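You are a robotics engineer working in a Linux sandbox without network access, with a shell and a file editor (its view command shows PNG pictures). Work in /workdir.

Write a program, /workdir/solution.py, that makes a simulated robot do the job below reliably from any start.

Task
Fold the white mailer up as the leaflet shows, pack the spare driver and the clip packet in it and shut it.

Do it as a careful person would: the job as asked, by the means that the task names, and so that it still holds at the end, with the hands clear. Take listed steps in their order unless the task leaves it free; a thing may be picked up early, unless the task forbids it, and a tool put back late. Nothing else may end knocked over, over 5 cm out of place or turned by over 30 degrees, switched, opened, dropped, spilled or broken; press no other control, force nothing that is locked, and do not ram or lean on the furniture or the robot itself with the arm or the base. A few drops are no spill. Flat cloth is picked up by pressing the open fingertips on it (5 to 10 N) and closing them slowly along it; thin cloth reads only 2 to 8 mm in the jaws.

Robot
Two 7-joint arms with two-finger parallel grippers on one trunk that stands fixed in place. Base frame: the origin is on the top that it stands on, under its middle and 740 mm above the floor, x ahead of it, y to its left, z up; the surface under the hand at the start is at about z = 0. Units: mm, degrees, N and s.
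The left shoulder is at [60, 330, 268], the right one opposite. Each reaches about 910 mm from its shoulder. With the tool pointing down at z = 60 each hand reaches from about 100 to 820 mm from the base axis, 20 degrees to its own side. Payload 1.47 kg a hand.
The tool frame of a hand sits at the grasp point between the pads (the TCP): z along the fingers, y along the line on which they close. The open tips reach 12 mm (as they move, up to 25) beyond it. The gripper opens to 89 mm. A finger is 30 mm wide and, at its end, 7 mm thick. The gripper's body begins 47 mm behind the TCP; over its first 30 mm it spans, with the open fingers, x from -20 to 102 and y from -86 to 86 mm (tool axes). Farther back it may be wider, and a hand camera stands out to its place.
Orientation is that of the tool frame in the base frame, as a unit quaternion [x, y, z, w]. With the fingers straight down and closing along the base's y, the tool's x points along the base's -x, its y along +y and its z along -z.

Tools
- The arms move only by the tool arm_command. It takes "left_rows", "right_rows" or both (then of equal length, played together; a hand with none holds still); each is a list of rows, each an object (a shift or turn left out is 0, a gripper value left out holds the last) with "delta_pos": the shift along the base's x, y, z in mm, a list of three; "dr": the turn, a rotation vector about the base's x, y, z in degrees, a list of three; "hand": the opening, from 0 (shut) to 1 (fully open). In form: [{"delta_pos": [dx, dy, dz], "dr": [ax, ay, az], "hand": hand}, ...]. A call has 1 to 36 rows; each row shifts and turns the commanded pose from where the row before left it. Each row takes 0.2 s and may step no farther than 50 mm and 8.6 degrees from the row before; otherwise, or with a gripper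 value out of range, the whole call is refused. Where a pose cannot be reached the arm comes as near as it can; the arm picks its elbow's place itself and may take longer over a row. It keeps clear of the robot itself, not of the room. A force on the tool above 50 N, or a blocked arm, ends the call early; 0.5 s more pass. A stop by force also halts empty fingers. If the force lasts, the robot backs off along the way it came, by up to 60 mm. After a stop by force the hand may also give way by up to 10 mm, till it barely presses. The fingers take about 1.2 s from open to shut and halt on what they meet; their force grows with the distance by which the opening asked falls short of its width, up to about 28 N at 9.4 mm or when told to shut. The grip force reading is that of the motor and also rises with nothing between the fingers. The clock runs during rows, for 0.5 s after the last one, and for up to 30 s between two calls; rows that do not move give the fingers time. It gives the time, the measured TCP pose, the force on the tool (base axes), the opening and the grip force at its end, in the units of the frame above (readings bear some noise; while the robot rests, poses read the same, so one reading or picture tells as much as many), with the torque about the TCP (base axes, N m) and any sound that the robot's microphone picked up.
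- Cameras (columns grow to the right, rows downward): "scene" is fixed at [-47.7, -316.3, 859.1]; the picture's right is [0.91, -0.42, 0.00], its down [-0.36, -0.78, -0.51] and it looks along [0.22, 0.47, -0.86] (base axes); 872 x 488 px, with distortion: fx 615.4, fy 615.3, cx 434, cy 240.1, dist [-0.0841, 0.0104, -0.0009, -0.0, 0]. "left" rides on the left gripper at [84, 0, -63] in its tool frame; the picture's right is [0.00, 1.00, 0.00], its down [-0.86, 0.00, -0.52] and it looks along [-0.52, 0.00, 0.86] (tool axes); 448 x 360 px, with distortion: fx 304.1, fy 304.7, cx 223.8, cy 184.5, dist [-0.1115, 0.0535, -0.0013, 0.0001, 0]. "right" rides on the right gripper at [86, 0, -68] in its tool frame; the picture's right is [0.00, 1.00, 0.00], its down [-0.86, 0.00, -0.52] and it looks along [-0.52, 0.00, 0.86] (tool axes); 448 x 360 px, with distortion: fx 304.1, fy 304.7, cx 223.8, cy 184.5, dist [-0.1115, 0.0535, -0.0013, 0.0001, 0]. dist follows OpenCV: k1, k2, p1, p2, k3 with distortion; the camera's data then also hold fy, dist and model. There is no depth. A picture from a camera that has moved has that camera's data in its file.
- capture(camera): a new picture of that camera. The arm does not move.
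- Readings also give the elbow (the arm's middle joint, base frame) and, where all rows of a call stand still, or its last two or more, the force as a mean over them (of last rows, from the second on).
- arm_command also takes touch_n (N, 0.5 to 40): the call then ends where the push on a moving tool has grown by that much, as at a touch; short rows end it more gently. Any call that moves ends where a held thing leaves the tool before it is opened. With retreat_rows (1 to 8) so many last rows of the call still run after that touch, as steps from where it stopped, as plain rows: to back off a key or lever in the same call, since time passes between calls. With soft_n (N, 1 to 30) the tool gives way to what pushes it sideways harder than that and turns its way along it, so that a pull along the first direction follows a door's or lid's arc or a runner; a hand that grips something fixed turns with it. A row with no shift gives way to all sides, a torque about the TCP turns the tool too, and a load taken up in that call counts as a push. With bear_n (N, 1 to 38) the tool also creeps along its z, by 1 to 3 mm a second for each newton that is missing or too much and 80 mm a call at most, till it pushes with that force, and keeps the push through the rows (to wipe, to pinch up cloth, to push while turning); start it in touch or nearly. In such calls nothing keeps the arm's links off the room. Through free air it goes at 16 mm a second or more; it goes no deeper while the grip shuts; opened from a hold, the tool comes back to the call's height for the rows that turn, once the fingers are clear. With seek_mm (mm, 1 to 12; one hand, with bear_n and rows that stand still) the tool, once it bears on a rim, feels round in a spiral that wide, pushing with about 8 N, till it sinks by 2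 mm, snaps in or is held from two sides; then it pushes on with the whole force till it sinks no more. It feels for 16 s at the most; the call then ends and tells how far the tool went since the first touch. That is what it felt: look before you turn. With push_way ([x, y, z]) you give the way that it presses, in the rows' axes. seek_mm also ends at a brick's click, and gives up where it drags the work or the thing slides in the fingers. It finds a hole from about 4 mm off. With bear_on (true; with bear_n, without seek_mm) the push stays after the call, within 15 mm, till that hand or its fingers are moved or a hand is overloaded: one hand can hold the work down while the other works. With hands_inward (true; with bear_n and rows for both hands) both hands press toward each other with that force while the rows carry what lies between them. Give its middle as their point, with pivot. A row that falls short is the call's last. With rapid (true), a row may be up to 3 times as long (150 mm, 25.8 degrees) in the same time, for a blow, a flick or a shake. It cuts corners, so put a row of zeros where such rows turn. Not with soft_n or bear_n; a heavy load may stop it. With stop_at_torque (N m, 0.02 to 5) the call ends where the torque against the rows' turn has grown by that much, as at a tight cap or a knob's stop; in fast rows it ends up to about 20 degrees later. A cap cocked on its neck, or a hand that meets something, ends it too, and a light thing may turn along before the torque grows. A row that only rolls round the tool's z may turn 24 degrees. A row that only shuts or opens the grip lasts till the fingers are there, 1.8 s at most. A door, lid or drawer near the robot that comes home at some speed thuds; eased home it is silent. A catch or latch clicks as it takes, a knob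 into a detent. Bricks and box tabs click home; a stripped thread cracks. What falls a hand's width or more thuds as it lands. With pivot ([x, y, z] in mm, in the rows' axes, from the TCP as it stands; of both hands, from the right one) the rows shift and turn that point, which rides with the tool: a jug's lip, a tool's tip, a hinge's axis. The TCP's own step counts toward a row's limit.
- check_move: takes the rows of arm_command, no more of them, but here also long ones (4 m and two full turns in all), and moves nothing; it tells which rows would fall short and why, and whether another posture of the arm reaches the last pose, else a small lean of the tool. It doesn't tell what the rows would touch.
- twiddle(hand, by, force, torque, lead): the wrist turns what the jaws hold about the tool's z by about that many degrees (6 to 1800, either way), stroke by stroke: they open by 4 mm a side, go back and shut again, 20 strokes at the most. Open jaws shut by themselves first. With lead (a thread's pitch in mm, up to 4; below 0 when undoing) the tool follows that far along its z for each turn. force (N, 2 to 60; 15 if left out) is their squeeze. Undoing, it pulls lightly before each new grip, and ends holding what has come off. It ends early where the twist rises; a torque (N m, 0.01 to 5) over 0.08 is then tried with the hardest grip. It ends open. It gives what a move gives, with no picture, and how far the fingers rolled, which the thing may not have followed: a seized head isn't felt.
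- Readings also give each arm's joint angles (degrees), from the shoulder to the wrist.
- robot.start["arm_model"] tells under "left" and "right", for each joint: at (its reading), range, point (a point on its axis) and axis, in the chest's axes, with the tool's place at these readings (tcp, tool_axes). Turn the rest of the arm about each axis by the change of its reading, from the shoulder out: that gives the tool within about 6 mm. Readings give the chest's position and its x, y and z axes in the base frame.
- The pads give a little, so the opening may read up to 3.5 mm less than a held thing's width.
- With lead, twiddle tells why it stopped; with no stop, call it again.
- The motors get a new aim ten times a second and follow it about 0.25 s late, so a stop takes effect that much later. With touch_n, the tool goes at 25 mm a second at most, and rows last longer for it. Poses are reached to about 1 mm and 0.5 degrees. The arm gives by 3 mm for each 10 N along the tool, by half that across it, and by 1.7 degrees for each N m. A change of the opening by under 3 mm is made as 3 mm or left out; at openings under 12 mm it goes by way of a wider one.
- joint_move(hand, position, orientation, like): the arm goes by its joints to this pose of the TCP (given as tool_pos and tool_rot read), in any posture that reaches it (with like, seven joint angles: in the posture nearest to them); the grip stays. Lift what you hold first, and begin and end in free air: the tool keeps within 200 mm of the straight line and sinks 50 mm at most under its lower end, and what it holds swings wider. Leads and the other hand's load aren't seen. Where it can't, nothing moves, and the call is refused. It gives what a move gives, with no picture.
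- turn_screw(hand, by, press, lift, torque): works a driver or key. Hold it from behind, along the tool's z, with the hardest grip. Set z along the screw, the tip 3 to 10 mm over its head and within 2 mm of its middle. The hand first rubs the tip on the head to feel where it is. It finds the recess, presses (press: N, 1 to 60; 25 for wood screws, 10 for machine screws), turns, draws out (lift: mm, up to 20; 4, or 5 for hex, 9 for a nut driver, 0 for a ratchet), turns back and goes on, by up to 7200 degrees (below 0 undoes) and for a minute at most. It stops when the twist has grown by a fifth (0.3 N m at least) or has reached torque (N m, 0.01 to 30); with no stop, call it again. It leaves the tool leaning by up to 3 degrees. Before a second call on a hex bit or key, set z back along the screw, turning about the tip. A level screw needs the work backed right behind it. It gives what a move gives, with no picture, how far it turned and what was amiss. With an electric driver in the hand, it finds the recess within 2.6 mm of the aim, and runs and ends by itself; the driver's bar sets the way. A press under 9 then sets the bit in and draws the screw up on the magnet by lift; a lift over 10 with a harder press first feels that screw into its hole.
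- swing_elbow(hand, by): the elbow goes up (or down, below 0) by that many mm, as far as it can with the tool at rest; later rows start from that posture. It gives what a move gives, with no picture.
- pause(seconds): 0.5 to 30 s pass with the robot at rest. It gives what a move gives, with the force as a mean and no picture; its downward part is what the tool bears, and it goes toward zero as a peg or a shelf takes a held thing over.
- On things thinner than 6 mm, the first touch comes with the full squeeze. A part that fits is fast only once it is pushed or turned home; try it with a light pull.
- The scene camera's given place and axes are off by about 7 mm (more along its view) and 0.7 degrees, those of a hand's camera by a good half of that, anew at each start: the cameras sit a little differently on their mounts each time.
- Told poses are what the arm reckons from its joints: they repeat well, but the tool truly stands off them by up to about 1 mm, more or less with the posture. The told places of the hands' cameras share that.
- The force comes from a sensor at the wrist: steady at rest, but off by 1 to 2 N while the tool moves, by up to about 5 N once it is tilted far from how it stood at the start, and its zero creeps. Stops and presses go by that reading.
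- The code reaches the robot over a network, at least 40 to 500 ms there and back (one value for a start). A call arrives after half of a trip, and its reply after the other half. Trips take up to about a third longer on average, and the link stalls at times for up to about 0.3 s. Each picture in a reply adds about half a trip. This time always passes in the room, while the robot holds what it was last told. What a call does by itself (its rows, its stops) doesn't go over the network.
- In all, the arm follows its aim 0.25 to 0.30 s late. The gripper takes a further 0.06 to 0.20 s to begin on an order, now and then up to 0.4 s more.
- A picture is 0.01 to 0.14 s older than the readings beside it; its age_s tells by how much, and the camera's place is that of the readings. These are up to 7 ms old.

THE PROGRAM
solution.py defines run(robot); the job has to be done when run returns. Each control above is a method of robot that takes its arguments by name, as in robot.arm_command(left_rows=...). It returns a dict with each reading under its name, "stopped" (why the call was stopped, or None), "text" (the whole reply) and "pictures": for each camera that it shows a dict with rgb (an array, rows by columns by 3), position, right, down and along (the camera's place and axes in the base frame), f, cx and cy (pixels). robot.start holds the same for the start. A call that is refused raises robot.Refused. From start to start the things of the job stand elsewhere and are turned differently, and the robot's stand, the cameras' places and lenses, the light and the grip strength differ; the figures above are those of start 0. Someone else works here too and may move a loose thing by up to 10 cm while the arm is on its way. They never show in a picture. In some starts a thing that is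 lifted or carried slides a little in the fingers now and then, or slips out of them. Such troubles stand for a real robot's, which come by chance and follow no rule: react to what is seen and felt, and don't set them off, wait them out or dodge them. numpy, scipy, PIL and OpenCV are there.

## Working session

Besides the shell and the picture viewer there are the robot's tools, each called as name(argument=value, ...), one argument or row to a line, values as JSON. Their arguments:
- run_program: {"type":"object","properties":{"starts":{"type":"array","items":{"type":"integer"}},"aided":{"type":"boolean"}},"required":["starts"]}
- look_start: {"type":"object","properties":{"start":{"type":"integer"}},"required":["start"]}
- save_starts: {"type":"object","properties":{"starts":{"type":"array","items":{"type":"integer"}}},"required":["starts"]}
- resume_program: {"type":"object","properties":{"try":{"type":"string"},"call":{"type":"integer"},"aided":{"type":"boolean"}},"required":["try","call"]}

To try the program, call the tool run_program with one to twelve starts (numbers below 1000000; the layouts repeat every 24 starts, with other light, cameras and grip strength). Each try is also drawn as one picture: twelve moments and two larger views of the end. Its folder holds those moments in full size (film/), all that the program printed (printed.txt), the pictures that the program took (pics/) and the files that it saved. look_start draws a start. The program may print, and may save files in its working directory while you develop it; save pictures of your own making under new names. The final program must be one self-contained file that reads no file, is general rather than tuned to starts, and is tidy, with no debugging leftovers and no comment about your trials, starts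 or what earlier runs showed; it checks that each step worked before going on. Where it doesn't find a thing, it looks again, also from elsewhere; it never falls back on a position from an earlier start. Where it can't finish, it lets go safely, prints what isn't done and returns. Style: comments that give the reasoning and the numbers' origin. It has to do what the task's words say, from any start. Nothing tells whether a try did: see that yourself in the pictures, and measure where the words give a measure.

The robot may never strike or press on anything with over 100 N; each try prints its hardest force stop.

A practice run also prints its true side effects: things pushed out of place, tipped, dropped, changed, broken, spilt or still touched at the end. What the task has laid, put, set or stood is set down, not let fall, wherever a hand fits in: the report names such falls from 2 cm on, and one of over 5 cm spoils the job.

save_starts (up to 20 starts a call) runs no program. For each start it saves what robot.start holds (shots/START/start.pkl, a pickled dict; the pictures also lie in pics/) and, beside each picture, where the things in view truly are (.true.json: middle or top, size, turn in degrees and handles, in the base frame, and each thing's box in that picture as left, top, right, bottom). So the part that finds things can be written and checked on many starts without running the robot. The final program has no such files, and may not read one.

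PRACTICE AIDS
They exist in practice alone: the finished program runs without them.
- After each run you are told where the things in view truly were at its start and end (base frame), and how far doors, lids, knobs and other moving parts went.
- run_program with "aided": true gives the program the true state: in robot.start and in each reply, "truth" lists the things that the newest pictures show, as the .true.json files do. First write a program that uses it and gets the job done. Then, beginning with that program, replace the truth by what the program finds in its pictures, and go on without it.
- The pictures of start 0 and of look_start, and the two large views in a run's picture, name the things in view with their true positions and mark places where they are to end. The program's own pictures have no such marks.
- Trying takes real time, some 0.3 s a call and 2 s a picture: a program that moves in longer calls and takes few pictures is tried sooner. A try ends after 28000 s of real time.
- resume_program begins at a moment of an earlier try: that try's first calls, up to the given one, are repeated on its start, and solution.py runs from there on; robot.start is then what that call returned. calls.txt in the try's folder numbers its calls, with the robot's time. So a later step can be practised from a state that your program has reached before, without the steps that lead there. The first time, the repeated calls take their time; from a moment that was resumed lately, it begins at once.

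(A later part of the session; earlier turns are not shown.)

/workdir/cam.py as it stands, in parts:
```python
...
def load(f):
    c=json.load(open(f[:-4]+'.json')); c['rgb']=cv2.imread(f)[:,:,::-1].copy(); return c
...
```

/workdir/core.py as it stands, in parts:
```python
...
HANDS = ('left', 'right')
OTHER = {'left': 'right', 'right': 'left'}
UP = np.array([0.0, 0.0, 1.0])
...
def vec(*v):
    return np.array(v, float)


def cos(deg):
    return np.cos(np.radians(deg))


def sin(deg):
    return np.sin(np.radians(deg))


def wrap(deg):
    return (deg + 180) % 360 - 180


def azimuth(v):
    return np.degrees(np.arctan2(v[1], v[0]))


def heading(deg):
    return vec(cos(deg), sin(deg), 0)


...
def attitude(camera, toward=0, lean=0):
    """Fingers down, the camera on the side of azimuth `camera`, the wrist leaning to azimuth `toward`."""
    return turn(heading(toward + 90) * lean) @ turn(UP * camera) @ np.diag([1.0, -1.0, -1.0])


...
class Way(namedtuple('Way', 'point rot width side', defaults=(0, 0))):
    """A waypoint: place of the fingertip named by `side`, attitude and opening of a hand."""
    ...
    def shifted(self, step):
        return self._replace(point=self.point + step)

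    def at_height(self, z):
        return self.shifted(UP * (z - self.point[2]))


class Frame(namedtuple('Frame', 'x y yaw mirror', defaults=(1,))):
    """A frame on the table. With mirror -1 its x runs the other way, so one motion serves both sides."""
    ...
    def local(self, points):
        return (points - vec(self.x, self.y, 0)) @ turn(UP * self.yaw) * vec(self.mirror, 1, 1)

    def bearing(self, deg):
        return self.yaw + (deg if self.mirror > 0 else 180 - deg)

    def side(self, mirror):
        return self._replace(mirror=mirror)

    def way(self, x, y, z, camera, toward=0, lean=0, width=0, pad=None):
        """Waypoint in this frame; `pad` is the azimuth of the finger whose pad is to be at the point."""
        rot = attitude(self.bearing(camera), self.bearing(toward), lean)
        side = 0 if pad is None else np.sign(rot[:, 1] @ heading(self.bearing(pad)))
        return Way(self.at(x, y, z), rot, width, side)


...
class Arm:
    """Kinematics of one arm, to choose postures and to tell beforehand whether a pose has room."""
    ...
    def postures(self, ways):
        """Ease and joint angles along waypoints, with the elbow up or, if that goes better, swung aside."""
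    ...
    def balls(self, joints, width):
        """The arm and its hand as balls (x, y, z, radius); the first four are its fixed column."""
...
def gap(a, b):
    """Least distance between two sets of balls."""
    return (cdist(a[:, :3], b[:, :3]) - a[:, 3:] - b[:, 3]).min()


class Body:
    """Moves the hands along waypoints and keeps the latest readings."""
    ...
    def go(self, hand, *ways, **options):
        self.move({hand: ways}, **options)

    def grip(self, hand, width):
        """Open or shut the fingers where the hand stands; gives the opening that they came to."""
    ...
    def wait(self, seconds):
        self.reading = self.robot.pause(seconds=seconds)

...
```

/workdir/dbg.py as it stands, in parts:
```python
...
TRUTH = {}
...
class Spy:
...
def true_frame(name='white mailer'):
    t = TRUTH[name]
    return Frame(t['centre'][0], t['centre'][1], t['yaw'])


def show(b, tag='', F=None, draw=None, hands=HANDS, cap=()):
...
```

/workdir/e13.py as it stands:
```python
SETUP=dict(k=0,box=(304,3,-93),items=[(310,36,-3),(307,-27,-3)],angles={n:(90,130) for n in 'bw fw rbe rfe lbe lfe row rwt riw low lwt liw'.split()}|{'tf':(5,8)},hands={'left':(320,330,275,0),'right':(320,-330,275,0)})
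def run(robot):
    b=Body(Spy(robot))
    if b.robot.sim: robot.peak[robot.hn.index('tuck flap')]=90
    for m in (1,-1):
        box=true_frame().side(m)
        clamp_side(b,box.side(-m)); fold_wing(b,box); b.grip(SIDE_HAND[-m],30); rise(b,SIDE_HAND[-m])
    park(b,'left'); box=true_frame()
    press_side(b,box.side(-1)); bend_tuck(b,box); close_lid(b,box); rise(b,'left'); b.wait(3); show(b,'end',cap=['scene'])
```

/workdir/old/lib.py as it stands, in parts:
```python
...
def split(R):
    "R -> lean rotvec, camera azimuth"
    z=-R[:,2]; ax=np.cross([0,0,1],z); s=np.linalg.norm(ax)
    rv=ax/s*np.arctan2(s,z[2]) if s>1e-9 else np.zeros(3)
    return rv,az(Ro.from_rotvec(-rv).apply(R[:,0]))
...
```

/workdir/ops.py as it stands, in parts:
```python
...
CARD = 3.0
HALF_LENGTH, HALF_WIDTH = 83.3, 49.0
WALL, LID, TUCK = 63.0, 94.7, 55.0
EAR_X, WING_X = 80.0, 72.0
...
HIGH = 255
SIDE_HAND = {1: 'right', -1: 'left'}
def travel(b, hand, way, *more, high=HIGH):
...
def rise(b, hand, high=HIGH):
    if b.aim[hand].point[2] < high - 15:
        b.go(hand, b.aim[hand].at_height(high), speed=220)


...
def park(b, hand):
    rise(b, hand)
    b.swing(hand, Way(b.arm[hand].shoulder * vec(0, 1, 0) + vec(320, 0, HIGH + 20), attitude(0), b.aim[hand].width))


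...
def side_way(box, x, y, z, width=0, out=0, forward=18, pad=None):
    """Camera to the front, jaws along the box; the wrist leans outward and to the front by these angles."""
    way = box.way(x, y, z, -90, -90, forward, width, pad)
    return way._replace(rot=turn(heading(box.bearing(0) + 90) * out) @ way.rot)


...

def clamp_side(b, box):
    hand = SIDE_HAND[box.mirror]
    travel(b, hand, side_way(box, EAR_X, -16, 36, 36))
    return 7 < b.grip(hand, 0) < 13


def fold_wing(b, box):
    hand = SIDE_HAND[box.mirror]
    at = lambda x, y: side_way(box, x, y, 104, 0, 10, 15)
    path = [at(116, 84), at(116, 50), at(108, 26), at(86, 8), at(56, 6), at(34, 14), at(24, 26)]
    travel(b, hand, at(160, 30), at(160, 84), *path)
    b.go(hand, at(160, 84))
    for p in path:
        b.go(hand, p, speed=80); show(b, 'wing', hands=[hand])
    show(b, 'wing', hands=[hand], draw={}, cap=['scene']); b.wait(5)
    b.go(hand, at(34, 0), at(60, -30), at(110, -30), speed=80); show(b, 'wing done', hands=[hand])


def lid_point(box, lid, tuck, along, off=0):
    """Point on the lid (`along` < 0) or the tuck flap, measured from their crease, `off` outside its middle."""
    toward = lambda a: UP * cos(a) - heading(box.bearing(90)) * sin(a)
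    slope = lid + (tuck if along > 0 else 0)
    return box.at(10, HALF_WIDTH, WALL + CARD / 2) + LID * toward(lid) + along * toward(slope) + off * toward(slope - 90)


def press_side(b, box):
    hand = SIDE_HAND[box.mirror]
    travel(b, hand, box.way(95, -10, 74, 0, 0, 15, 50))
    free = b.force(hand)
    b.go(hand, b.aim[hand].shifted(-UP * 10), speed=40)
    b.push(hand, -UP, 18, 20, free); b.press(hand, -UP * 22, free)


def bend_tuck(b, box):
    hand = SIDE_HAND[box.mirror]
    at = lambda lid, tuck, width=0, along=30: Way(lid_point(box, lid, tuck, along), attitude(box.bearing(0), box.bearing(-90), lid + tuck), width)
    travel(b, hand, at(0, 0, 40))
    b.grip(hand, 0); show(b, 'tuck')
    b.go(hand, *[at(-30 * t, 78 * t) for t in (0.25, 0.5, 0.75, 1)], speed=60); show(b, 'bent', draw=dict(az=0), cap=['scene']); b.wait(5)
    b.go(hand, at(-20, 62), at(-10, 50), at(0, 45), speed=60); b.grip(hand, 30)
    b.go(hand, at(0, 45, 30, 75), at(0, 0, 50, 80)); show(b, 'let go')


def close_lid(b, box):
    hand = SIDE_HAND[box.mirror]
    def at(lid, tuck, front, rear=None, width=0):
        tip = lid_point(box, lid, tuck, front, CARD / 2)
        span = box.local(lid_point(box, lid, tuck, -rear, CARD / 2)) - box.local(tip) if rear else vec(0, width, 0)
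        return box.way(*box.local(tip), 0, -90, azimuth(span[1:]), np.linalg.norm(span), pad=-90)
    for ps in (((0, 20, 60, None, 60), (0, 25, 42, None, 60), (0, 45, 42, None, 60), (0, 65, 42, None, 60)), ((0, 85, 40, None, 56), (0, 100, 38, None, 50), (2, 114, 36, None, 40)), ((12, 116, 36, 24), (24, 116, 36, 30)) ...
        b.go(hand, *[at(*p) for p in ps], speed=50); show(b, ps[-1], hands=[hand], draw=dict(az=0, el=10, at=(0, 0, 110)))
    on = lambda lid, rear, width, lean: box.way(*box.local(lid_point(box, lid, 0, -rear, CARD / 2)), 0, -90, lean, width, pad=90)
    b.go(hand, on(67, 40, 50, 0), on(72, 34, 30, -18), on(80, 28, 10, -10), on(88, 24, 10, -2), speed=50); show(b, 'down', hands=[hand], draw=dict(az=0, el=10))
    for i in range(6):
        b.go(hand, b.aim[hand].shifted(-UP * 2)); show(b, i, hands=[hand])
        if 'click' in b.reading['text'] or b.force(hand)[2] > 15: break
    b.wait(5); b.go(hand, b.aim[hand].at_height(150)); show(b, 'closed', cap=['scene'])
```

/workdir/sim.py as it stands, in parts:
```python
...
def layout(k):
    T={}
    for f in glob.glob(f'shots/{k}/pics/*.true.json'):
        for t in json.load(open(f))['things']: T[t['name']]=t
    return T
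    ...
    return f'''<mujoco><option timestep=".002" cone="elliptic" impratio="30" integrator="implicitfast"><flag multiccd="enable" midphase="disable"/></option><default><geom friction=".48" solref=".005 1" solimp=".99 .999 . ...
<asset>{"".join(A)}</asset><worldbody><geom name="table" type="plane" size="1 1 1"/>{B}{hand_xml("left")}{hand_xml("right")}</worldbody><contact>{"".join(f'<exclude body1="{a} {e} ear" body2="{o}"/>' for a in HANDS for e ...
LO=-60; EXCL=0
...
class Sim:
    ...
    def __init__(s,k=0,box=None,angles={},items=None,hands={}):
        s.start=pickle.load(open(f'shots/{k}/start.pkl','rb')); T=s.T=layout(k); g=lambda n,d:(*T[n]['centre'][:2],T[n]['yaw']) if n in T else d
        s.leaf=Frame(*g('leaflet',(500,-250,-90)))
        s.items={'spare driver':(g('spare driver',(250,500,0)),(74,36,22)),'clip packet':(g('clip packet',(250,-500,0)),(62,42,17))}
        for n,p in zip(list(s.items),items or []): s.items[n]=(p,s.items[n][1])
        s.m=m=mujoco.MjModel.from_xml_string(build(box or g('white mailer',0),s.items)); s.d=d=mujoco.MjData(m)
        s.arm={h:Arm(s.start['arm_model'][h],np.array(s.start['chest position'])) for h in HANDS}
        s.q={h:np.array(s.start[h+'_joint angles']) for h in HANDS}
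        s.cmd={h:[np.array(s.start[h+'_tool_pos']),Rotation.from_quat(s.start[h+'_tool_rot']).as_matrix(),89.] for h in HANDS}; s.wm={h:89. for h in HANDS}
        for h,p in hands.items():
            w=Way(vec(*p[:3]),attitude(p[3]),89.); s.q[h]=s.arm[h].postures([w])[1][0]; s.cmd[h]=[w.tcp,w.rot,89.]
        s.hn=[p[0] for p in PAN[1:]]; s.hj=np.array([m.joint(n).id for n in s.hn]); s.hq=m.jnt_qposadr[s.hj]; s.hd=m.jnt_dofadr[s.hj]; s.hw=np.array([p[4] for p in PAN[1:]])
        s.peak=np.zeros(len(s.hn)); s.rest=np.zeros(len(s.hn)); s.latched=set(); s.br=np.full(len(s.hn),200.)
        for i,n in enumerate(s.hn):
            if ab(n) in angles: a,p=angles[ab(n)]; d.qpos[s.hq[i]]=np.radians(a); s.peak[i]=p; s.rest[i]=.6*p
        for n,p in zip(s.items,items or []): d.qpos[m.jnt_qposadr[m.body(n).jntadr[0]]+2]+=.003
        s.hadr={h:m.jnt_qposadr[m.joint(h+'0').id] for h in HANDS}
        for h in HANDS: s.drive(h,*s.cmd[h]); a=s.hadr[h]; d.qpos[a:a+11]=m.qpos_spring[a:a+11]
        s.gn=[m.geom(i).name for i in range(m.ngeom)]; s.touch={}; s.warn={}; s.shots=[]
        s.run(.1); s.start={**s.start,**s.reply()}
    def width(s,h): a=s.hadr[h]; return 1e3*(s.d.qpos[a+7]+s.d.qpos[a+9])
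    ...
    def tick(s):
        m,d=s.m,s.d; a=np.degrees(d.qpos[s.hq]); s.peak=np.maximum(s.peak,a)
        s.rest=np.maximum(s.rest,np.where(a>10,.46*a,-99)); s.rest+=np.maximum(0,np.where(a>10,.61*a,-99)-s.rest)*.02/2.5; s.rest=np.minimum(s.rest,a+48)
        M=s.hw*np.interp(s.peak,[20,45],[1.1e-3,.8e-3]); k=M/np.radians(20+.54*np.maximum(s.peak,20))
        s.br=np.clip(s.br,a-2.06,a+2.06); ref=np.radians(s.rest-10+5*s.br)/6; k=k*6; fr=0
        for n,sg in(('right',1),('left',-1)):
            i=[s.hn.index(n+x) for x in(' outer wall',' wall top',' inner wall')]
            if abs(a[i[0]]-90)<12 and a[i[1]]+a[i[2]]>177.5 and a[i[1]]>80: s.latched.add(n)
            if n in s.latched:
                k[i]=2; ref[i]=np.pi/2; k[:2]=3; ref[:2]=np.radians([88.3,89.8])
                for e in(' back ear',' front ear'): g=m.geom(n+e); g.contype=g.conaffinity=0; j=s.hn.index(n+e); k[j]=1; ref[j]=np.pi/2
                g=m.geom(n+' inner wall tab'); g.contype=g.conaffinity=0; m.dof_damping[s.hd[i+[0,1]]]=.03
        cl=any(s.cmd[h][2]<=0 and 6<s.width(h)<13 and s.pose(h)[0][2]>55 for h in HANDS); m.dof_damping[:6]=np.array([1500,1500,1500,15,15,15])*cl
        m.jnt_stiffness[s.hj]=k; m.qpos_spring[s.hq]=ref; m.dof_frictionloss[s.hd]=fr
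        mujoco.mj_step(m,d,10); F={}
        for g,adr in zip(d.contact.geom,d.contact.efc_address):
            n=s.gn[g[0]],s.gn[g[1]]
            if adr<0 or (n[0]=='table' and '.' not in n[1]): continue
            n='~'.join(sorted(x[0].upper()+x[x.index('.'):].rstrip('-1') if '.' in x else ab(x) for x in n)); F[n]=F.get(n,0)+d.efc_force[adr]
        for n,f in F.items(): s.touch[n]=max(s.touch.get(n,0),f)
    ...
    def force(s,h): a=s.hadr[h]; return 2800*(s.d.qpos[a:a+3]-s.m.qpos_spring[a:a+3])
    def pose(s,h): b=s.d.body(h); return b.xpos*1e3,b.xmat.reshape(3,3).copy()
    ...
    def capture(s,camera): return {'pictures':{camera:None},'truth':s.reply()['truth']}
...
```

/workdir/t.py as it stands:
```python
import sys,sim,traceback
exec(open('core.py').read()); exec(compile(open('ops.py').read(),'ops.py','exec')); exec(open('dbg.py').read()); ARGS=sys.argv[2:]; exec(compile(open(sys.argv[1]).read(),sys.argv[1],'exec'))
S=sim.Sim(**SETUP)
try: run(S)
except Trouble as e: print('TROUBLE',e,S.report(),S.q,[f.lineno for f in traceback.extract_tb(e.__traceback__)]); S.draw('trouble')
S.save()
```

```bash
cd /workdir; python3 - <<'E'
s=open('sim.py').read()
a=s.index("        cl=any("); z=s.index("        m.jnt_stiffness[s.hj]=k;")
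s=s[:a]+"""        cl=[h for h in HANDS if s.cmd[h][2]<=0 and s.width(h)<16 and 50<s.pose(h)[0][2]<70 and s.latched and abs(s.pose(h)[1][2,2])<.97]; m.dof_damping[:6]=np.array([15000,15000,15000,150,150,150])*len(cl)
        for h in HANDS:
            g=s.fg[h]; m.geom_priority[g]=h in cl; m.geom_condim[g]=1 if h in cl else 3
"""+s[z:]
s=s.replace("s.touch={}; s.warn={}; s.shots=[]","s.touch={}; s.warn={}; s.shots=[]; s.fg={h:[i for i,n in enumerate(s.gn) if n.startswith(h+'.')] for h in HANDS}")
open('sim.py','w').write(s)
s=open('ops.py').read()
a=s.index("def clamp_side"); z=s.index("def lid_point")
s=s[:a]+'''def clamp_side(b, box):
    hand = SIDE_HAND[box.mirror]
    travel(b, hand, side_way(box, EAR_X, -12, 37, 30, 0, 26))
    return 7 < b.grip(hand, 0) < 13


def fold_wing(b, box):
    hand = SIDE_HAND[box.mirror]
    at = lambda x, y, z, width: box.way(x, y, z, 0, 0, 33, width, pad=-90)
    path = [at(*p) for p in ((122, 78, 110, 14), (122, 40, 110, 14), (116, 26, 110, 30), (100, 17, 112, 46), (78, 16, 118, 46), (58, 20, 124, 40), (57, 40, 124, 14))]
    travel(b, hand, *path)
    for p in path[1:]:
        b.go(hand, p, speed=80); show(b, 'wing', hands=[hand])
    b.grip(hand, 0)
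    show(b, 'wing', hands=[hand], draw={}, cap=['scene']); b.wait(3)
    b.go(hand, at(57, 28, 124, 30), at(80, 16, 120, 44), at(130, 16, 120, 44), speed=80); show(b, 'wing done', hands=[hand])


'''+s[z:]
open('ops.py','w').write(s)
E
sed -i 's/items=\[(310,36,-3),(307,-27,-3)\]/items=[(308,36,-3),(305,-27,-3)]/' e13.py
python3 t.py e13.py | cut -c1-150 | grep -vE '^ *$' | head -70
```

```text
wing [#8 10s/1] box(305 3 -93) bw=90 fw=88 lbe=90 lfe=90 liw=90 low=90 lwt=90 l=3 rbe=90 rfe=90 riw=90 rlw=24 row=90 rwt=90 tf=4 R(122 46 110)f(0.5 1.
       L.finger~sd:1.3 R.rib~rlw:5 bw~lwt:7 bw~rwt:2 b~cp:6 b~sd:3 cp~fw:2 cp~riw:1.4 fw~sd:6 liw~sd:1.6
wing [#9 11s/1] box(305 3 -93) l=5 rlw=42 R(116 40 110)f(0.7 1.3 0.3)w30
       R.finger~rlw:7 bw~lwt:9 bw~rwt:4 b~cp:2 b~sd:3
wing [#10 12s/1] box(305 3 -93) liw=94 lwt=87 l=3 rlw=68 rwt=85 R(101 39 112)f(1.4 0.7 0.1)w46
       R.finger~rlw:9 bw~liw:28 bw~lwt:79 bw~riw:11 bw~rwt:59 b~cp:1.2 b~sd:1.8
wing [#11 13s/1] box(305 3 -93) bw=89 liw=90 lwt=90 l=-6 rlw=102 rwt=90 R(79 38 118)f(1.4 -0.1 -0.1)w46
       L.pad~lwt:15 R.finger~rlw:7 R.pad~l:1.5 bw~liw:15 bw~lwt:83 bw~riw:5 bw~rwt:53 b~cp:2 b~sd:2
wing [#12 13s/1] box(305 3 -93) l=-5 rlw=127 R(59 39 124)f(1.4 -0.1 0.2)w40
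       R.finger~rlw:5 R.pad~l:7 R.pad~rlw:5 R.pad~tf:1.9 bw~cp:0.7 b~cp:2 b~sd:2 cp~fw:0.7 cp~riw:1.3 liw~sd:0.6
wing [#13 15s/2] box(305 3 -93) bw=90 l=-2 rlw=157 R(57 46 124)f(0.9 0.2 0.2)w15
       R.pad~l:7 R.pad~rlw:13 R.pad~tf:3 bw~lwt:6 bw~rwt:2.0 b~cp:3 b~sd:2 fw~sd:3 liw~sd:0.7
wing [#14 15s/2] box(305 3 -93) bw=92 liw=94 lwt=86 l=-2 rlw=180 rwt=85 tf=0 R(58 47 125)f(1.2 2.4 1.0)w3
       bw~liw:31 bw~lwt:120 bw~riw:13 bw~rwt:96 b~cp:1.4 b~sd:3
wing done [#16 21s/4] box(305 3 -93) bw=90 liw=90 lwt=90 l=-3 rlw=104 rwt=90 tf=-1 R(130 37 120)f(0.0 -0.0 -0.0)w44
       L.finger~sd:0.7 R.finger~l:172 R.finger~rlw:6 R.finger~tf:154 bw~liw:38 bw~lwt:108 bw~riw:19 bw~rwt:119 b~cp:3 b~sd:3 cp~fw:1.6 cp~sd:1.2 fw~sd
wing [#27 33s/5] box(306 3 -93) llw=22 l=4 rlw=101 L(-122 47 110)f(-0.1 1.7 0.0)w14
       L.rib~llw:6 R.block~sd:0.7 bw~lwt:3 bw~rwt:7 bw~sd:6 b~cp:6 b~sd:5 cp~fw:2 cp~riw:1.7 cp~sd:4 fw~sd:0.6 rlw~sd:7
wing [#28 34s/5] box(306 3 -93) bw=91 llw=38 lwt=85 l=5 riw=94 rwt=86 L(-116 41 110)f(-0.8 1.6 0.1)w30
       L.finger~llw:5 L.rib~llw:6 bw~liw:4 bw~lwt:55 bw~riw:16 bw~rwt:97 b~cp:4 b~sd:1.0 cp~fw:3 cp~sd:3
wing [#29 35s/6] box(306 3 -93) llw=70 lwt=90 riw=91 rwt=91 L(-100 39 112)f(-1.5 0.6 0.1)w46
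       L.finger~llw:7 R.finger~row:5 bw~lwt:47 bw~rwt:87 b~cp:4 b~sd:1.2 cp~fw:0.6 cp~riw:0.8 cp~sd:2
wing [#30 35s/6] box(306 3 -93) bw=89 llw=101 l=-5 L(-78 38 118)f(-1.3 -0.4 0.0)w46
       L.finger~llw:6 b~cp:3 cp~fw:2 cp~riw:0.9 cp~sd:3 fw~sd:3
wing [#31 36s/6] box(306 3 -93) llw=129 l=-3 L(-58 39 124)f(-1.0 -0.2 0.3)w40
       L.finger~llw:4 L.pad~l:4 L.pad~llw:4 L.pad~tf:3 bw~sd:3 b~cp:3 b~sd:0.9 cp~riw:1.6 cp~sd:2 fw~sd:1.0
wing [#32 37s/6] box(306 3 -93) bw=91 llw=158 lwt=85 riw=94 row=89 rwt=87 tf=3 L(-57 46 124)f(-1.3 -0.3 0.1)w14
       L.pad~l:2 L.pad~llw:12 L.pad~tf:5 bw~liw:10 bw~lwt:55 bw~riw:23 bw~rwt:63 b~cp:3 cp~fw:3 cp~riw:1.2 cp~sd:3
wing [#33 38s/6] box(306 3 -93) llw=180 l=-1 tf=-0 L(-57 47 125)f(0.1 2.0 1.2)w3
       bw~liw:16 bw~lwt:59 bw~riw:37 bw~rwt:81 bw~sd:2 b~cp:3 b~sd:2 cp~fw:1.4 cp~sd:3
wing done [#35 44s/8] box(305 4 -93) bw=89 llw=101 lwt=90 l=20 riw=90 rlw=106 rwt=90 tf=5 L(-129 38 120)f(-0.0 0.0 -0.0)w44
       L.finger~l:530 L.finger~llw:94 L.finger~tf:243 L.link~tf:210 L.rib~l:340 L.rib~llw:53 R.block~tf:5 R.body~rlw:8 R.finger~riw:16 R.finger~row:11
tuck [#50 58s/10] box(310 -2 -90) low=91 l=10 rlw=104 row=90 L(-97 -10 61)f(-0.2 -0.0 19.1)w50 R(6 53 189)f(0.0 0.0 -0.0)w0
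       L.finger~lwt:19 L.pad~lwt:8 R.body~rlw:1.5 R.finger~rlw:1.3 bw~sd:0.8 b~cp:3 b~sd:0.6 cp~fw:1.4 cp~sd:1.5
   ! right out of reach
TROUBLE a pose is out of reach L.finger~lwt:13 L.pad~lwt:6 R.slant~tf:2 b~cp:2 cp~fw:1.4 cp~sd:0.9 {'left': array([ 46.5, -14.1,  -5.4, 163.8,  26.3, 
```

```bash
cd /workdir; python3 - <<'E'
s=open('sim.py').read()
s=s.replace("; m.dof_damping[:6]=np.array([15000,15000,15000,150,150,150])*len(cl)","""
        if cl and not d.eq_active[0]: m.eq_data[0,3:10]=d.qpos[:7]
        d.eq_active[0]=bool(cl)""")
a=s.index("<contact>"); z=s.index("</contact>")
s=s[:a]+'''<equality><weld body1="world" body2="base" solref=".01 1" solimp=".99 .999 .001"/></equality><contact>{"".join(f'<exclude body1="{a} {o}" body2="{e} wall"/>' for a in HANDS for e in ("front","back") for o in ("wall top","inner wall","outer wall"))}'''+s[z:]
open('sim.py','w').write(s)
E
python3 t.py e13.py | cut -c1-150 | grep -vE '^ *$' | sed -n '1,16p;29,60p'
```

```text
wing [#8 10s/1] box(306 4 -92) bw=94 fw=88 lbe=90 lfe=90 liw=90 low=90 lwt=90 l=3 rbe=90 rfe=90 riw=90 rlw=16 row=90 rwt=90 tf=5 R(124 44 110)f(-0.1 1
       R.rib~rlw:2 b~cp:0.8 b~sd:0.8
wing [#9 11s/2] box(306 4 -92) rlw=37 R(118 38 110)f(1.0 1.7 -0.2)w30
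       R.finger~rlw:3 R.rib~rlw:2
wing [#10 12s/2] box(306 4 -92) bw=91 l=1 rlw=69 R(102 36 112)f(1.6 0.4 0.5)w46
       R.finger~rlw:2 b~sd:0.8
wing [#11 13s/2] box(306 4 -92) bw=90 l=-1 rlw=101 R(80 36 118)f(1.8 0.2 -0.6)w46
       R.finger~rlw:2
wing [#12 13s/2] box(306 4 -92) l=-3 rlw=126 R(60 37 124)f(1.3 -0.2 -0.3)w40
       R.finger~rlw:3 R.pad~l:1.0 b~sd:0.8
wing [#13 15s/2] box(306 4 -92) l=-1 rlw=157 R(59 44 124)f(1.0 -0.3 -0.2)w15
       R.finger~rlw:2 R.pad~l:3 R.pad~rlw:3 b~cp:0.8 b~sd:0.8
wing [#14 15s/3] box(306 4 -92) bw=93 l=-3 rlw=180 tf=0 R(59 45 124)f(0.2 2.8 -1.8)w3
       R.pad~tf:9 b~cp:0.7 b~sd:0.8
wing done [#16 21s/4] box(306 4 -92) bw=90 rlw=104 R(132 34 120)f(0.0 -0.0 -0.0)w44
       R.pad~tf:9 b~cp:0.8 b~sd:0.8
wing [#33 38s/7] box(312 7 -92) bw=95 llw=180 l=-5 L(-53 42 124)f(-0.7 5.6 -1.8)w3
       L.pad~tf:15 b~cp:0.8 b~sd:0.8
wing done [#35 44s/9] box(312 7 -92) bw=90 llw=104 l=-2 tf=-1 L(-126 31 120)f(-0.0 -0.0 -0.0)w44
       L.finger~llw:0.6 b~cp:0.8 b~sd:0.8
tuck [#50 58s/12] box(313 3 -91) bw=91 low=92 riw=90 row=90 rwt=90 L(-97 -10 60)f(-0.9 1.5 16.2)w50 R(7 49 189)f(-2.8 0.2 2.2)w2
       L.finger~low:21 L.finger~lwt:23 L.pad~low:5 L.pad~lwt:6 b~cp:1.8 b~sd:1.2
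   ! right out of reach
TROUBLE a pose is out of reach L.finger~low:21 b~cp:0.9 b~sd:0.7 !right limit=2 {'left': array([ 44.5, -13.8,  -5.1, 163.2,  27.1,  23.5, 104.1]), 'ri
```

```bash
cd /workdir; cat > x.py <<'E'
import pickle
exec(open('core.py').read()); exec(open('ops.py').read()); np.set_printoptions(precision=0,suppress=True,linewidth=200)
st=pickle.load(open('shots/0/start.pkl','rb')); A=Arm(st['arm_model']['right'],np.array(st['chest position'])); print(A.limits.T)
box=Frame(304,3,-93)
for cam in (0,180):
    at = lambda lid, tuck, width=0, along=30: Way(lid_point(box, lid, tuck, along), attitude(box.bearing(cam), box.bearing(-90), lid + tuck), width)
    e,p=A.postures([at(-30*t,78*t) for t in (0,.25,.5,.75,1)]); print(cam,e); print(np.array(p))
E
python3 x.py
```

```text
[[-175. -116. -175.   -3. -175.  -95. -175.]
 [ 175.  118.  175.  181.  175.  178.  175.]]
0 0.9
[[-17. -12.  61. 126.  12.  61. 131.]
 [-14. -23.  61. 133.  14.  51. 131.]
 [-13. -31.  64. 140.  14.  40. 136.]
 [-14. -40.  71. 147.  12.  29. 142.]
 [-17. -49.  81. 152.  12.  19. 151.]]
180 1
[[ 48.  -6.  -0. 126.   0.  60. -39.]
 [ 48. -10.   3. 133. -12.  51. -29.]
 [ 47. -13.   8. 140. -27.  43. -14.]
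 [ 43. -13.  15. 144. -46.  40.   5.]
 [ 40. -11.  22. 146. -67.  42.  26.]]
```

```bash
cd /workdir; python3 - <<'E'
s=open('ops.py').read()
s=s.replace("return box.at(10, HALF_WIDTH, WALL + CARD / 2)","return box.at(22, HALF_WIDTH, WALL + CARD / 2)")
s=s.replace("attitude(box.bearing(0), box.bearing(-90), lid + tuck)","attitude(box.bearing(180), box.bearing(-90), lid + tuck)")
s=s.replace("box.way(*box.local(tip), 0, -90,","box.way(*box.local(tip), 180, -90,").replace("-rear, CARD / 2)), 0, -90, lean","-rear, CARD / 2)), 180, -90, lean")
s=s.replace("box.way(95, -10, 74, 0, 0, 15, 50)","box.way(92, -10, 74, 0, 0, 22, 50)")
open('ops.py','w').write(s)
E
cat > e16.py <<'E'
SETUP=dict(k=0,box=(304,3,-93),items=[(308,36,-3),(305,-27,-3)],angles={n:(90,130) for n in 'bw fw rbe rfe lbe lfe row rwt riw low lwt liw'.split()}|{'tf':(5,8),'rlw':(101,175),'llw':(101,175)},hands={'left':(320,330,275,0),'right':(320,-330,275,0)})
def run(robot):
    b=Body(Spy(robot))
    if b.robot.sim: robot.peak[robot.hn.index('tuck flap')]=90
    box=true_frame()
    press_side(b,box.side(-1)); show(b,'hold',draw={}); bend_tuck(b,box); close_lid(b,box); rise(b,'left'); b.wait(3); show(b,'end',cap=['scene'])
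E
python3 t.py e16.py | sed 's/b~cp:[0-9.]* b~sd:[0-9.]*//' | cut -c1-150 | grep -vE '^ *$' | head -50
```

```text
hold [#13 10s/1] box(306 -6 -88) bw=90 fw=88 lbe=90 lfe=90 liw=90 llw=102 low=90 lwt=90 rbe=90 rfe=90 riw=90 rlw=102 row=90 rwt=90 tf=5 L(-102 -4 26)f
       L.finger~low:23 L.finger~lwt:20 L.pad~low:7 L.pad~lwt:3 
tuck [#17 14s/2] box(301 -3 -93) tf=2 L(-99 -7 26)f(-0.9 0.0 0.1)w50 R(16 52 189)f(1.6 -0.1 1.9)w1
       L.finger~low:1.7 
bent [#18 16s/3] box(306 -3 -93 t6) l=-19 tf=74 L(-99 -12 26)f(-1.4 -0.4 0.1)w50 R(16 73 170)f(0.7 2.1 9.0)w3
       L.finger~low:4 
let go [#22 26s/6] box(285 -3 -93) l=-16 tf=46 L(-100 9 26)f(-0.4 0.0 -0.0)w50
       L.finger~low:5 bw~cp:1.9 bw~sd:1.4 
(0, 65, 42, None, 60) [#23 28s/6] box(287 -3 -93) tf=82 R(15 58 179)f(-0.4 -0.3 1.8)w60
       L.finger~low:0.6 R.finger~tf:3 
(2, 114, 36, None, 40) [#24 30s/7] box(286 -3 -92) bw=96 l=-24 tf=112 R(13 52 153)f(-7.2 4.8 21.9)w41
       L.finger~low:2 R.finger~tf:4 R.pad~tf:3 bw~cp:1.2 bw~sd:0.9 
(24, 116, 36, 30) [#25 31s/7] box(301 -6 -93) bw=91 l=19 tf=117 R(12 7 126)f(-1.7 -1.0 4.5)w39
       L.finger~low:4 R.finger~tf:9 bw~cp:3 bw~sd:3  llw~tf:17 rlw~tf:17
(48, 116, 33, 36) [#26 32s/8] box(304 -5 -93) l=45 R(14 -13 102)f(-1.4 -0.4 3.0)w40
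       R.pad~l:7 R.pad~tf:5  llw~tf:1.6 rlw~tf:1.6
(57, 116, 32, 36) [#27 33s/8] box(306 -5 -93) l=55 tf=113 R(14 -20 92)f(-1.1 -0.5 2.6)w40
       R.pad~l:5 R.pad~tf:3 
(66, 108, 32, 40) [#28 34s/9] box(307 -4 -93) fw=87 l=65 tf=104 R(15 -25 81)f(-0.7 0.2 2.5)w45
       R.pad~l:4 R.pad~tf:2  fw~tf:1.2
down [#29 36s/10] box(307 -4 -93) l=86 rlw=122 tf=93 R(15 -30 70)f(-0.3 0.1 2.7)w10
       L.finger~low:1.6 R.finger~l:17 R.pad~l:11 R.pad~tf:12  cp~rlw:40 fw~tf:1.4 !arms=-6
0 [#30 37s/10] box(307 -4 -93) l=88 rlw=124 tf=92 R(15 -30 68)f(-0.6 -0.3 3.0)w10
       L.block~R.camera:0.6 L.finger~low:0.5 R.finger~l:6  cp~rlw:7 fw~tf:1.0 !arms=-6
1 [#31 38s/11] box(307 -4 -93) l=89 rlw=127 tf=90 R(15 -30 66)f(-0.2 -0.2 3.5)w10
       L.block~R.camera:1.3 R.finger~l:5  cp~rlw:7 fw~tf:1.0 !arms=-7
2 [#32 38s/11] box(307 -4 -93) l=91 rlw=130 tf=88 R(15 -30 64)f(0.3 -0.2 3.6)w10
       L.block~R.camera:2 R.finger~l:5 b~cp:5 cp~rlw:4 fw~tf:1.0 !arms=-8
3 [#33 39s/11] box(307 -4 -93) l=93 rlw=133 tf=87 R(15 -30 62)f(0.8 -0.4 4.1)w10
       L.block~R.camera:3 R.finger~l:4  cp~rlw:4 fw~tf:0.7 !arms=-9
4 [#34 39s/11] box(307 -4 -93) fw=88 R(15 -30 62)f(0.8 -0.3 8.7)w10
       L.block~R.camera:3 L.finger~low:0.6 R.finger~l:7 b~cp:3 b~tf:4 cp~rlw:3 fw~tf:0.9 !arms=-9
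5 [#35 40s/11] box(307 -4 -93) R(15 -30 61)f(0.9 -0.2 13.5)w10
       L.block~R.camera:3 R.finger~l:11 b~cp:5 b~tf:7 cp~rlw:5 fw~tf:0.9 !arms=-10
closed [#37 46s/13] box(307 -4 -93) bw=90 l=90 rlw=126 tf=89 L(-99 -13 26)f(-0.5 -0.0 0.1)w50 R(15 -30 150)f(-0.0 0.0 -0.0)w10
       L.block~R.camera:3 L.finger~low:0.7 R.finger~l:12  b~tf:7 cp~rlw:9 fw~tf:1.8 !arms=-2
end [#39 51s/14] box(307 -4 -93) R(18 -30 153)f(9.2 0.1 8.7)w10
       L.block~R.camera:19 L.finger~R.camera:15  cp~rlw:0.8 fw~tf:1.4 !arms=-9
```

```bash
cd /workdir; python3 - <<'E'
s=open('ops.py').read()
a=s.index("def lid_point")
s=s[:a]+'''def unclamp_side(b, box):
    hand = SIDE_HAND[box.mirror]
    b.grip(hand, 30)
    b.go(hand, side_way(box, EAR_X, -38, 86, 30, 0, 26), side_way(box, 200, -38, 110, 30, 0, 10))


def lid_point(box, x, lid, tuck, along, off=0):
    """Point on the lid (`along` < 0) or the tuck flap, measured from their crease, `off` outside its middle."""
    toward = lambda a: UP * cos(a) - heading(box.bearing(90)) * sin(a)
    slope = lid + (tuck if along > 0 else 0)
    return box.at(x, HALF_WIDTH, WALL + CARD / 2) + LID * toward(lid) + along * toward(slope) + off * toward(slope - 90)


def bend_tuck(b, box):
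    hand = SIDE_HAND[box.mirror]
    at = lambda lid, tuck, width=0, along=28: Way(lid_point(box, 36, lid, tuck, along), attitude(box.bearing(180), box.bearing(-90), lid + tuck), width)
    bend = [at(-25 * t, 78 * t) for t in (0.25, 0.5, 0.75, 1)]
    travel(b, hand, at(0, 0, 60), *bend)
    b.grip(hand, 0); show(b, 'tuck')
    b.go(hand, *bend, speed=60); show(b, 'bent', draw=dict(az=0), cap=['scene']); b.wait(5)
    b.go(hand, at(-12, 62), at(4, 45), speed=60); b.grip(hand, 30)
    b.go(hand, at(0, 45, 30, 75), at(0, 0, 50, 80)); show(b, 'let go')


def close_lid(b, box):
    hand = SIDE_HAND[box.mirror]
    def at(lid, tuck, front, rear=None, width=0):
        tip = lid_point(box, 20, lid, tuck, front, CARD / 2)
        span = box.local(lid_point(box, 20, lid, tuck, -rear, CARD / 2)) - box.local(tip) if rear else vec(0, width, 0)
        return box.way(*box.local(tip), 180, -90, azimuth(span[1:]), np.linalg.norm(span), pad=-90)
    for ps in (((0, 20, 60, None, 60), (0, 25, 42, None, 60), (0, 45, 42, None, 60), (0, 65, 42, None, 60)), ((0, 85, 40, None, 56), (0, 100, 38, None, 50), (2, 112, 36, None, 40)), 0, ((12, 113, 36, 24), (24, 113, 36, 30)), ((36, 113, 35, 36), (48, 114, 33, 36)), ((57, 114, 32, 36),), ((66, 108, 32, 40),)):
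        if not ps:
            unclamp_side(b, box.side(-box.mirror)); park(b, OTHER[hand]); show(b, 'unclamped'); continue
        b.go(hand, *[at(*p) for p in ps], speed=50); show(b, ps[-1], hands=[hand], draw=dict(az=0, el=10, at=(0, 0, 110)))
    on = lambda lid, rear, width, lean: box.way(*box.local(lid_point(box, 20, lid, 0, -rear, CARD / 2)), 180, -90, lean, width, pad=90)
    b.go(hand, on(67, 40, 56, 0), on(72, 34, 56, -18), on(80, 28, 10, -18), on(88, 24, 10, -2), speed=50); show(b, 'down', hands=[hand], draw=dict(az=0, el=10))
    for i in range(6):
        b.go(hand, b.aim[hand].shifted(-UP * 2)); show(b, i, hands=[hand])
        if 'click' in b.reading['text'] or b.force(hand)[2] > 12: break
    b.wait(5); b.go(hand, b.aim[hand].at_height(150)); show(b, 'closed', cap=['scene'])
'''
open('ops.py','w').write(s)
E
sed -i "s/press_side(b,box.side(-1))/clamp_side(b,box.side(-1)); box=true_frame()/" e16.py
python3 t.py e16.py | sed 's/b~cp:[0-9.]* b~sd:[0-9.]*//' | cut -c1-150 | grep -vE '^ *$' | head -50
```

```text
   ! stopped in row 6: force
TROUBLE stopped in row 6: force L.finger~fw:46 L.finger~llw:13 L.pad~llw:4  fw~sd:0.9 {'left': array([ 82.7, -11.2, -33.3, 162.6, -73.9,  25.5, -66. ]
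```

```bash
cd /workdir; python3 - <<'E'
s=open('ops.py').read()
s=s.replace("    travel(b, hand, side_way(box, EAR_X, -12, 37, 30, 0, 26))\n","    ways = [side_way(box, EAR_X, y, z, 30, 0, 26) for y, z in ((-32, 86), (-8, 37))]\n    travel(b, hand, *ways); b.go(hand, ways[1], speed=80)\n")
s=s.replace("side_way(box, EAR_X, -38, 86, 30, 0, 26)","side_way(box, EAR_X, -32, 86, 30, 0, 26)")
open('ops.py','w').write(s)
E
python3 t.py e16.py | sed 's/b~cp:[0-9.]* b~sd:[0-9.]*//' | cut -c1-150 | grep -vE '^ *$' | head -50
```

```text
hold [#5 6s/1] box(306 4 -92) bw=90 fw=88 lbe=90 lfe=90 liw=90 llw=102 low=90 lwt=90 rbe=90 rfe=90 riw=90 rlw=102 row=90 rwt=90 tf=5 L(-80 -9 37)f(-2.
tuck [#9 11s/2] box(306 4 -92) tf=1 L(-80 -9 37)f(-2.1 -0.0 -0.0)w9 R(36 49 185)f(0.0 0.1 2.6)w0
bent [#10 13s/2] box(306 4 -92) bw=87 l=-18 tf=75 L(-80 -9 37)f(-2.1 -0.0 -0.0)w9 R(36 66 168)f(-0.0 -0.9 3.0)w3
        !arms=10
let go [#14 22s/5] box(306 4 -92) bw=90 l=-5 tf=45 L(-80 -9 37)f(-2.1 -0.0 -0.0)w9
       L.wrist~R.camera:14  !arms=-21
(0, 65, 42, None, 60) [#15 24s/5] box(306 4 -92) bw=92 l=-2 tf=66 R(20 42 179)f(-0.2 0.3 1.5)w60
       R.finger~tf:1.6 b~sd:0.8
(2, 112, 36, None, 40) [#16 26s/5] box(306 4 -92) bw=91 tf=111 R(20 32 147)f(-0.1 -0.3 2.7)w40
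       R.finger~tf:3 R.pad~l:2 R.pad~tf:3 b~cp:0.8
unclamped [#20 31s/6] box(305 4 -92) l=-3 R(20 33 147)f(-0.9 -0.2 2.1)w40
       R.pad~l:2 R.pad~tf:3 
(24, 113, 36, 30) [#21 32s/6] box(305 6 -92) bw=94 l=15 tf=117 R(22 6 126)f(-1.3 0.5 4.0)w40
       R.pad~l:5 R.pad~tf:3 
(48, 114, 33, 36) [#22 33s/7] box(306 8 -92) bw=92 l=44 R(23 -13 102)f(-1.5 -0.4 3.2)w41
       R.pad~l:8 R.pad~tf:5  llw~tf:1.0 rlw~tf:1.0
(57, 114, 32, 36) [#23 34s/7] box(308 9 -92) l=54 tf=112 R(25 -20 92)f(-1.0 -0.7 2.6)w40
       R.pad~l:5 R.pad~tf:3 
(66, 108, 32, 40) [#24 35s/7] box(309 11 -92) l=65 tf=104 R(27 -24 81)f(-0.7 -0.2 2.4)w45
       R.pad~l:4 R.pad~tf:2  fw~tf:0.9
down [#25 38s/8] box(303 15 -93) l=86 rlw=122 tf=94 R(31 -23 70)f(-0.5 0.1 3.1)w10
       R.finger~l:9 R.pad~l:3  cp~rlw:20 fw~tf:1.4
0 [#26 39s/9] box(303 15 -93) l=88 rlw=124 tf=92 R(31 -23 68)f(-0.8 -0.2 3.2)w10
       R.finger~l:8  cp~rlw:9 fw~tf:0.9
1 [#27 39s/9] box(303 16 -93) l=90 rlw=127 tf=90 R(32 -23 66)f(-0.9 -0.2 2.9)w10
       R.finger~l:6  cp~rlw:5 fw~tf:1.0
2 [#28 40s/9] box(303 17 -93) l=92 rlw=131 tf=88 R(33 -23 64)f(-0.8 -0.3 3.0)w10
       R.finger~l:5  cp~rlw:4 fw~tf:0.8
3 [#29 41s/9] box(304 18 -93) l=93 rlw=134 tf=87 R(34 -24 62)f(-1.0 -0.2 4.6)w10
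       R.finger~l:8  b~tf:5 cp~rlw:5 fw~tf:1.5
4 [#30 41s/9] box(304 18 -93) R(34 -24 62)f(-0.9 -0.3 9.5)w10
       R.finger~l:10 b~cp:2 b~tf:5 cp~rlw:1.7 fw~tf:1.0
5 [#31 42s/9] box(304 18 -93) R(34 -24 62)f(-0.9 -0.2 14.5)w10
       R.finger~l:15 b~cp:2.0 b~tf:8 cp~rlw:1.6 fw~tf:0.9
closed [#33 48s/10] box(304 18 -93) bw=90 l=89 rlw=125 tf=90 R(34 -24 150)f(-0.0 0.0 -0.0)w10
       R.finger~l:15  b~tf:8 cp~rlw:6 fw~tf:1.4
end [#34 51s/10] box(304 19 -93) R(35 -23 150)f(0.0 -0.0 -0.0)w10
        cp~rlw:1.1 fw~tf:1.0
```

```bash
cd /workdir; python3 - <<'E'
s=open('ops.py').read()
s=s.replace("""b.grip(hand, 30)
    b.go(hand, at(0, 45, 30, 75), at(0, 0, 50, 80)); show(b, 'let go')""","""b.grip(hand, 66)
    b.go(hand, box.way(36, 30, 185, 180, width=66), box.way(36, 30, 228, 180, width=66)); show(b, 'let go')""")
s+='''

def pack(b, box, item, size, x):
    hand = SIDE_HAND[box.mirror]
    grips = [item.way(0, 0, size[2] - 10, a, a, 14, size[1] + 30) for a in (0, 180)]
    way = max(grips, key=lambda w: b.arm[hand].postures([w.at_height(HIGH), w])[0])
    travel(b, hand, way)
    print('width', b.grip(hand, size[1] - 7))
    low = side_way(box, x, 2, size[2] - 10 + CARD + size[1] / 2 * sin(8), size[1] - 7, -8, 14)
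    above = low.shifted(-low.rot[:, 2] * 75)
    travel(b, hand, above, low); show(b, 'above')
    b.go(hand, low.shifted(UP * 3), speed=70); show(b, 'near')
    b.go(hand, low, speed=70); show(b, 'down', draw=dict(az=-90), cap=['scene'])
    b.grip(hand, size[1] + 6); show(b, 'open')
    b.go(hand, b.aim[hand].shifted(-low.rot[:, 2] * 75), speed=80); show(b, 'out', cap=[hand])
'''
open('ops.py','w').write(s)
E
cat > e17.py <<'E'
SETUP=dict(k=0,box=(304,3,-93),items=[(203,370,-82),(270,-450,-180)],angles={n:(90,130) for n in 'bw fw rbe rfe lbe lfe row rwt riw low lwt liw'.split()}|{'tf':(5,8)},hands={'left':(320,330,275,0),'right':(320,-330,275,0)})
def run(robot):
    b=Body(Spy(robot)); b.robot.capture(camera='scene')
    if b.robot.sim: robot.peak[robot.hn.index('tuck flap')]=90
    where=lambda:print([(true_frame().local(np.array(TRUTH[n]['centre'])),TRUTH[n]['yaw']) for n in('spare driver','clip packet')])
    pack(b,true_frame().side(-1),true_frame('spare driver'),(74,36,22),29.5); park(b,'left')
    pack(b,true_frame(),true_frame('clip packet'),(62,42,17),26.5); park(b,'right'); where()
    box=true_frame()
    clamp_side(b,box); fold_wing(b,box.side(-1)); unclamp_side(b,box)
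    clamp_side(b,box.side(-1)); fold_wing(b,box); box=true_frame()
    bend_tuck(b,box); close_lid(b,box); park(b,'right'); b.wait(20); show(b,'end',cap=['scene']); where()
E
python3 - <<'E'
s=open('/workdir/ops.py').read()
s=s.replace("""    for p in path[1:]:
        b.go(hand, p, speed=80); show(b, 'wing', hands=[hand])""","""    for p in (path[1:3], path[3:5], path[5:]):
        b.go(hand, *p, speed=80); show(b, 'wing', hands=[hand])""").replace("cap=['scene']); b.wait(3)\n    b.go(hand, at(57, 28","cap=['scene']); b.wait(1)\n    b.go(hand, at(57, 28")
open('/workdir/ops.py','w').write(s)
E
python3 t.py e17.py | sed 's/b~cp:[0-9.]*//;s/b~sd:[0-9.]*//' | cut -c1-150 | grep -vE '^ *$|^wing|rlw:|llw:' | head -34
```

```text
TROUBLE a pose is out of reach  {'left': array([  0. , -44.2,   0. , 143.8,   0. ,  80.4,   0. ]), 'right': array([ -0. , -44.2,  -0. , 143.8,  -0. , 
```

```bash
cd /workdir; cat > x.py <<'E'
from sim import *
for k in range(24):
    T=layout(k); f=lambda n:'%4d %4d %4d'%(*T[n]['centre'][:2],T[n]['yaw']) if n in T else '      -       '
    st=pickle.load(open(f'shots/{k}/start.pkl','rb'))
    print('%2d'%k,'M',f('white mailer'),'D',f('spare driver'),'C',f('clip packet'),'L',f('leaflet'),'cam',np.round(st['pictures']['scene']['position']).astype(int))
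E
python3 x.py
```

```text
 0 M   70  152  -85 D  203  370  -82 C  217 -117  -59 L  486  128  -81 cam [ -48 -316  859]
 1 M   65 -166  -73 D  215   92 -110 C  149 -590  127 L  499 -290  -94 cam [ -888 -1299  1023]
 2 M   63  157  -96 D  256  322    6 C   75 -150  -78 L  511  124  -85 cam [ -41  -68 1018]
 3 M   50 -172  -76 D       -        C  165 -449 -154 L  493 -214  -91 cam [-184  426  781]
 4 M  140  155 -116 D  107  522  -35 C       -        L  493  230  -84 cam [-133 -403  850]
 5 M  173   56  -52 D  195  525   75 C  113 -201   50 L  527  215  -93 cam [-456 -292  706]
 6 M   93  169  -77 D  267  550  -95 C  236  -17  125 L  518  154  -83 cam [-233 -352  626]
 7 M   99 -165 -111 D  117  139 -139 C  190 -449  115 L  478 -207 -104 cam [-138  298  939]
 8 M  110 -186  -27 D  273  116 -140 C  180 -511  -83 L  509  -15  -89 cam [-405  299  704]
 9 M  102  154 -122 D  197  433  169 C  236 -105  168 L  481  115  -83 cam [ -27 -256  882]
10 M   74  161 -146 D       -        C   52 -113 -115 L  524  220  -85 cam [ -51  195 1140]
11 M  109 -110  -95 D   12  226   70 C  112 -496 -130 L  505  -90  -92 cam [-310  200 1013]
12 M   83  175 -114 D  211  572   -9 C  160 -185  -13 L  488  310  -75 cam [ 181 -679  535]
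13 M  137 -154 -102 D       -        C  248 -499  -85 L  524 -144  -93 cam [-139  336  852]
14 M    3  166 -112 D  162  438  154 C   10 -179    3 L  412  272  -77 cam [-240 -585  695]
15 M  140  175  -57 D  175  524 -131 C   99  -60  171 L  516  185  -96 cam [-531 -716 1286]
16 M  177  -19  -71 D  233  309   16 C  277 -317 -105 L  545   -7  -90 cam [-333 -513  582]
17 M  122 -175  127 D  185 -573  -94 C   37  135   83 L       -        cam [ 406 -937  750]
18 M   21  174 -107 D  150  465   75 C  187 -109  120 L  425  259  -92 cam [-562 -514  908]
19 M   74  164  -90 D   60  615  146 C  160  -75   74 L  507  162  -81 cam [-407 -433  308]
20 M   52 -164 -118 D  144   97  -56 C  193 -480  120 L  495 -171  -92 cam [  6 269 899]
21 M  136  177  -37 D  139  619  -29 C       -        L  503  222  -83 cam [-393 -655  805]
22 M   95  155 -104 D  300  402 -128 C  131 -121   71 L  521  241  -96 cam [-247 -402  732]
23 M  114 -165  -89 D  198   90  177 C   17 -561   22 L  501 -257  -92 cam [-256  349  690]
```

```bash
cd /workdir; cat > x.py <<'E'
from sim import *
st=pickle.load(open('shots/0/start.pkl','rb')); A={h:Arm(st['arm_model'][h],np.array(st['chest position'])) for h in HANDS}
MAST=np.array([[0,0,z,55. if z<130 else 22] for z in range(0,700,30)])
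COL=np.array([[60,y,z,65.] for y in (330,-330) for z in (0,90,180,270)])
for k in range(24):
    T=layout(k)
    for n in ('spare driver','clip packet'):
        if n not in T: continue
        F=Frame(*T[n]['centre'][:2],T[n]['yaw']); out=[]
        r=min(np.hypot(F.x-60,abs(F.y)-330),np.hypot(F.x,F.y)+100)
        if r>235: continue
        for h in HANDS:
            for cam in (0,180):
                ok=[]
                for lean in (-40,-25,-14,0,14,25,40):
                    w=F.way(0,0,10,cam,cam,lean,70); e,p=A[h].postures([w.at_height(130),w])
                    if e>.4:
                        B=A[h].balls(p[-1],70); g=min(gap(MAST,B),gap(COL,B[14:]))
                        if g>5: ok.append(lean)
                if ok: out.append(f'{h[0]}{cam}:{ok}'.replace(' ',''))
        print(k,n[0],F.x,F.y,int(r),'rel',int(wrap(F.yaw-azimuth(vec(F.x-60,F.y-330*np.sign(F.y))))),*out)
E
time python3 x.py
```

```text
0 s 203.0 370.0 148 rel -97 l0:[-40] l180:[40]
2 s 256.0 322.0 196 rel 8 l0:[14,25,40] l180:[-25,-14] r0:[-14,0] r180:[0]
2 c 75.0 -150.0 180 rel -163 l180:[-14] r0:[-14]
3 c 165.0 -449.0 158 rel -105 r0:[-40] r180:[40]
4 s 107.0 522.0 197 rel -111 l0:[-40,-25,-14,40] l180:[-40,14,25,40]
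5 c 113.0 -201.0 139 rel -17 l0:[0,14,25,40] l180:[-40,-25] r0:[25,40] r180:[-25]
7 s 117.0 139.0 199 rel -65 l180:[-14] r0:[-40,-25,-14,0] r180:[-14,0,14,25,40]
7 c 190.0 -449.0 176 rel 157 r0:[-25,-14] r180:[14,25,40]
8 c 180.0 -511.0 217 rel -26 r0:[14,25,40] r180:[-25,-14]
9 s 197.0 433.0 171 rel 132 l0:[-25] l180:[25,40]
10 c 52.0 -113.0 217 rel 152 l180:[-25]
11 s 12.0 226.0 114 rel -175 l180:[40]
11 c 112.0 -496.0 173 rel -57 r0:[25,40] r180:[-40,-25]
12 c 160.0 -185.0 176 rel -68 l0:[-25,-14,0,14,25,40] l180:[-40,-25,-14,0,14,25] r0:[25,40] r180:[-40,-25]
14 s 162.0 438.0 148 rel 107 l0:[-40] l180:[40]
14 c 10.0 -179.0 159 rel -105 l0:[25,40] l180:[-40,-25] r0:[-40] r180:[40]
15 s 175.0 524.0 225 rel 169 l0:[-14] l180:[14,25,40]
15 c 99.0 -60.0 215 rel 89 l0:[-40,-25] l180:[0,14,25,40] r0:[-40,-25] r180:[0,14,25,40]
16 s 233.0 309.0 174 rel 22 l0:[14,25,40] l180:[-25] r0:[0,14] r180:[-14,0]
16 c 277.0 -317.0 217 rel -108 l0:[-40,-25,-14,0] l180:[0,14,25,40] r0:[-40,-25,-14,40] r180:[-40,14,25,40]
17 c 37.0 135.0 196 rel 179
18 s 150.0 465.0 162 rel 18 l0:[25,40] l180:[-25]
20 c 193.0 -480.0 200 rel 168 r0:[-25,-14] r180:[14,25,40]
22 c 131.0 -121.0 220 rel 0 l0:[-14,0,14,25,40] l180:[-40,-25,-14,0,14] r0:[14,25,40] r180:[-14]
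23 c 17.0 -561.0 234 rel 122 r0:[-40,-25,-14,0,40] r180:[-40,0,14,25,40]
real	0m8.916s
user	0m9.040s
sys	0m0.067s
```

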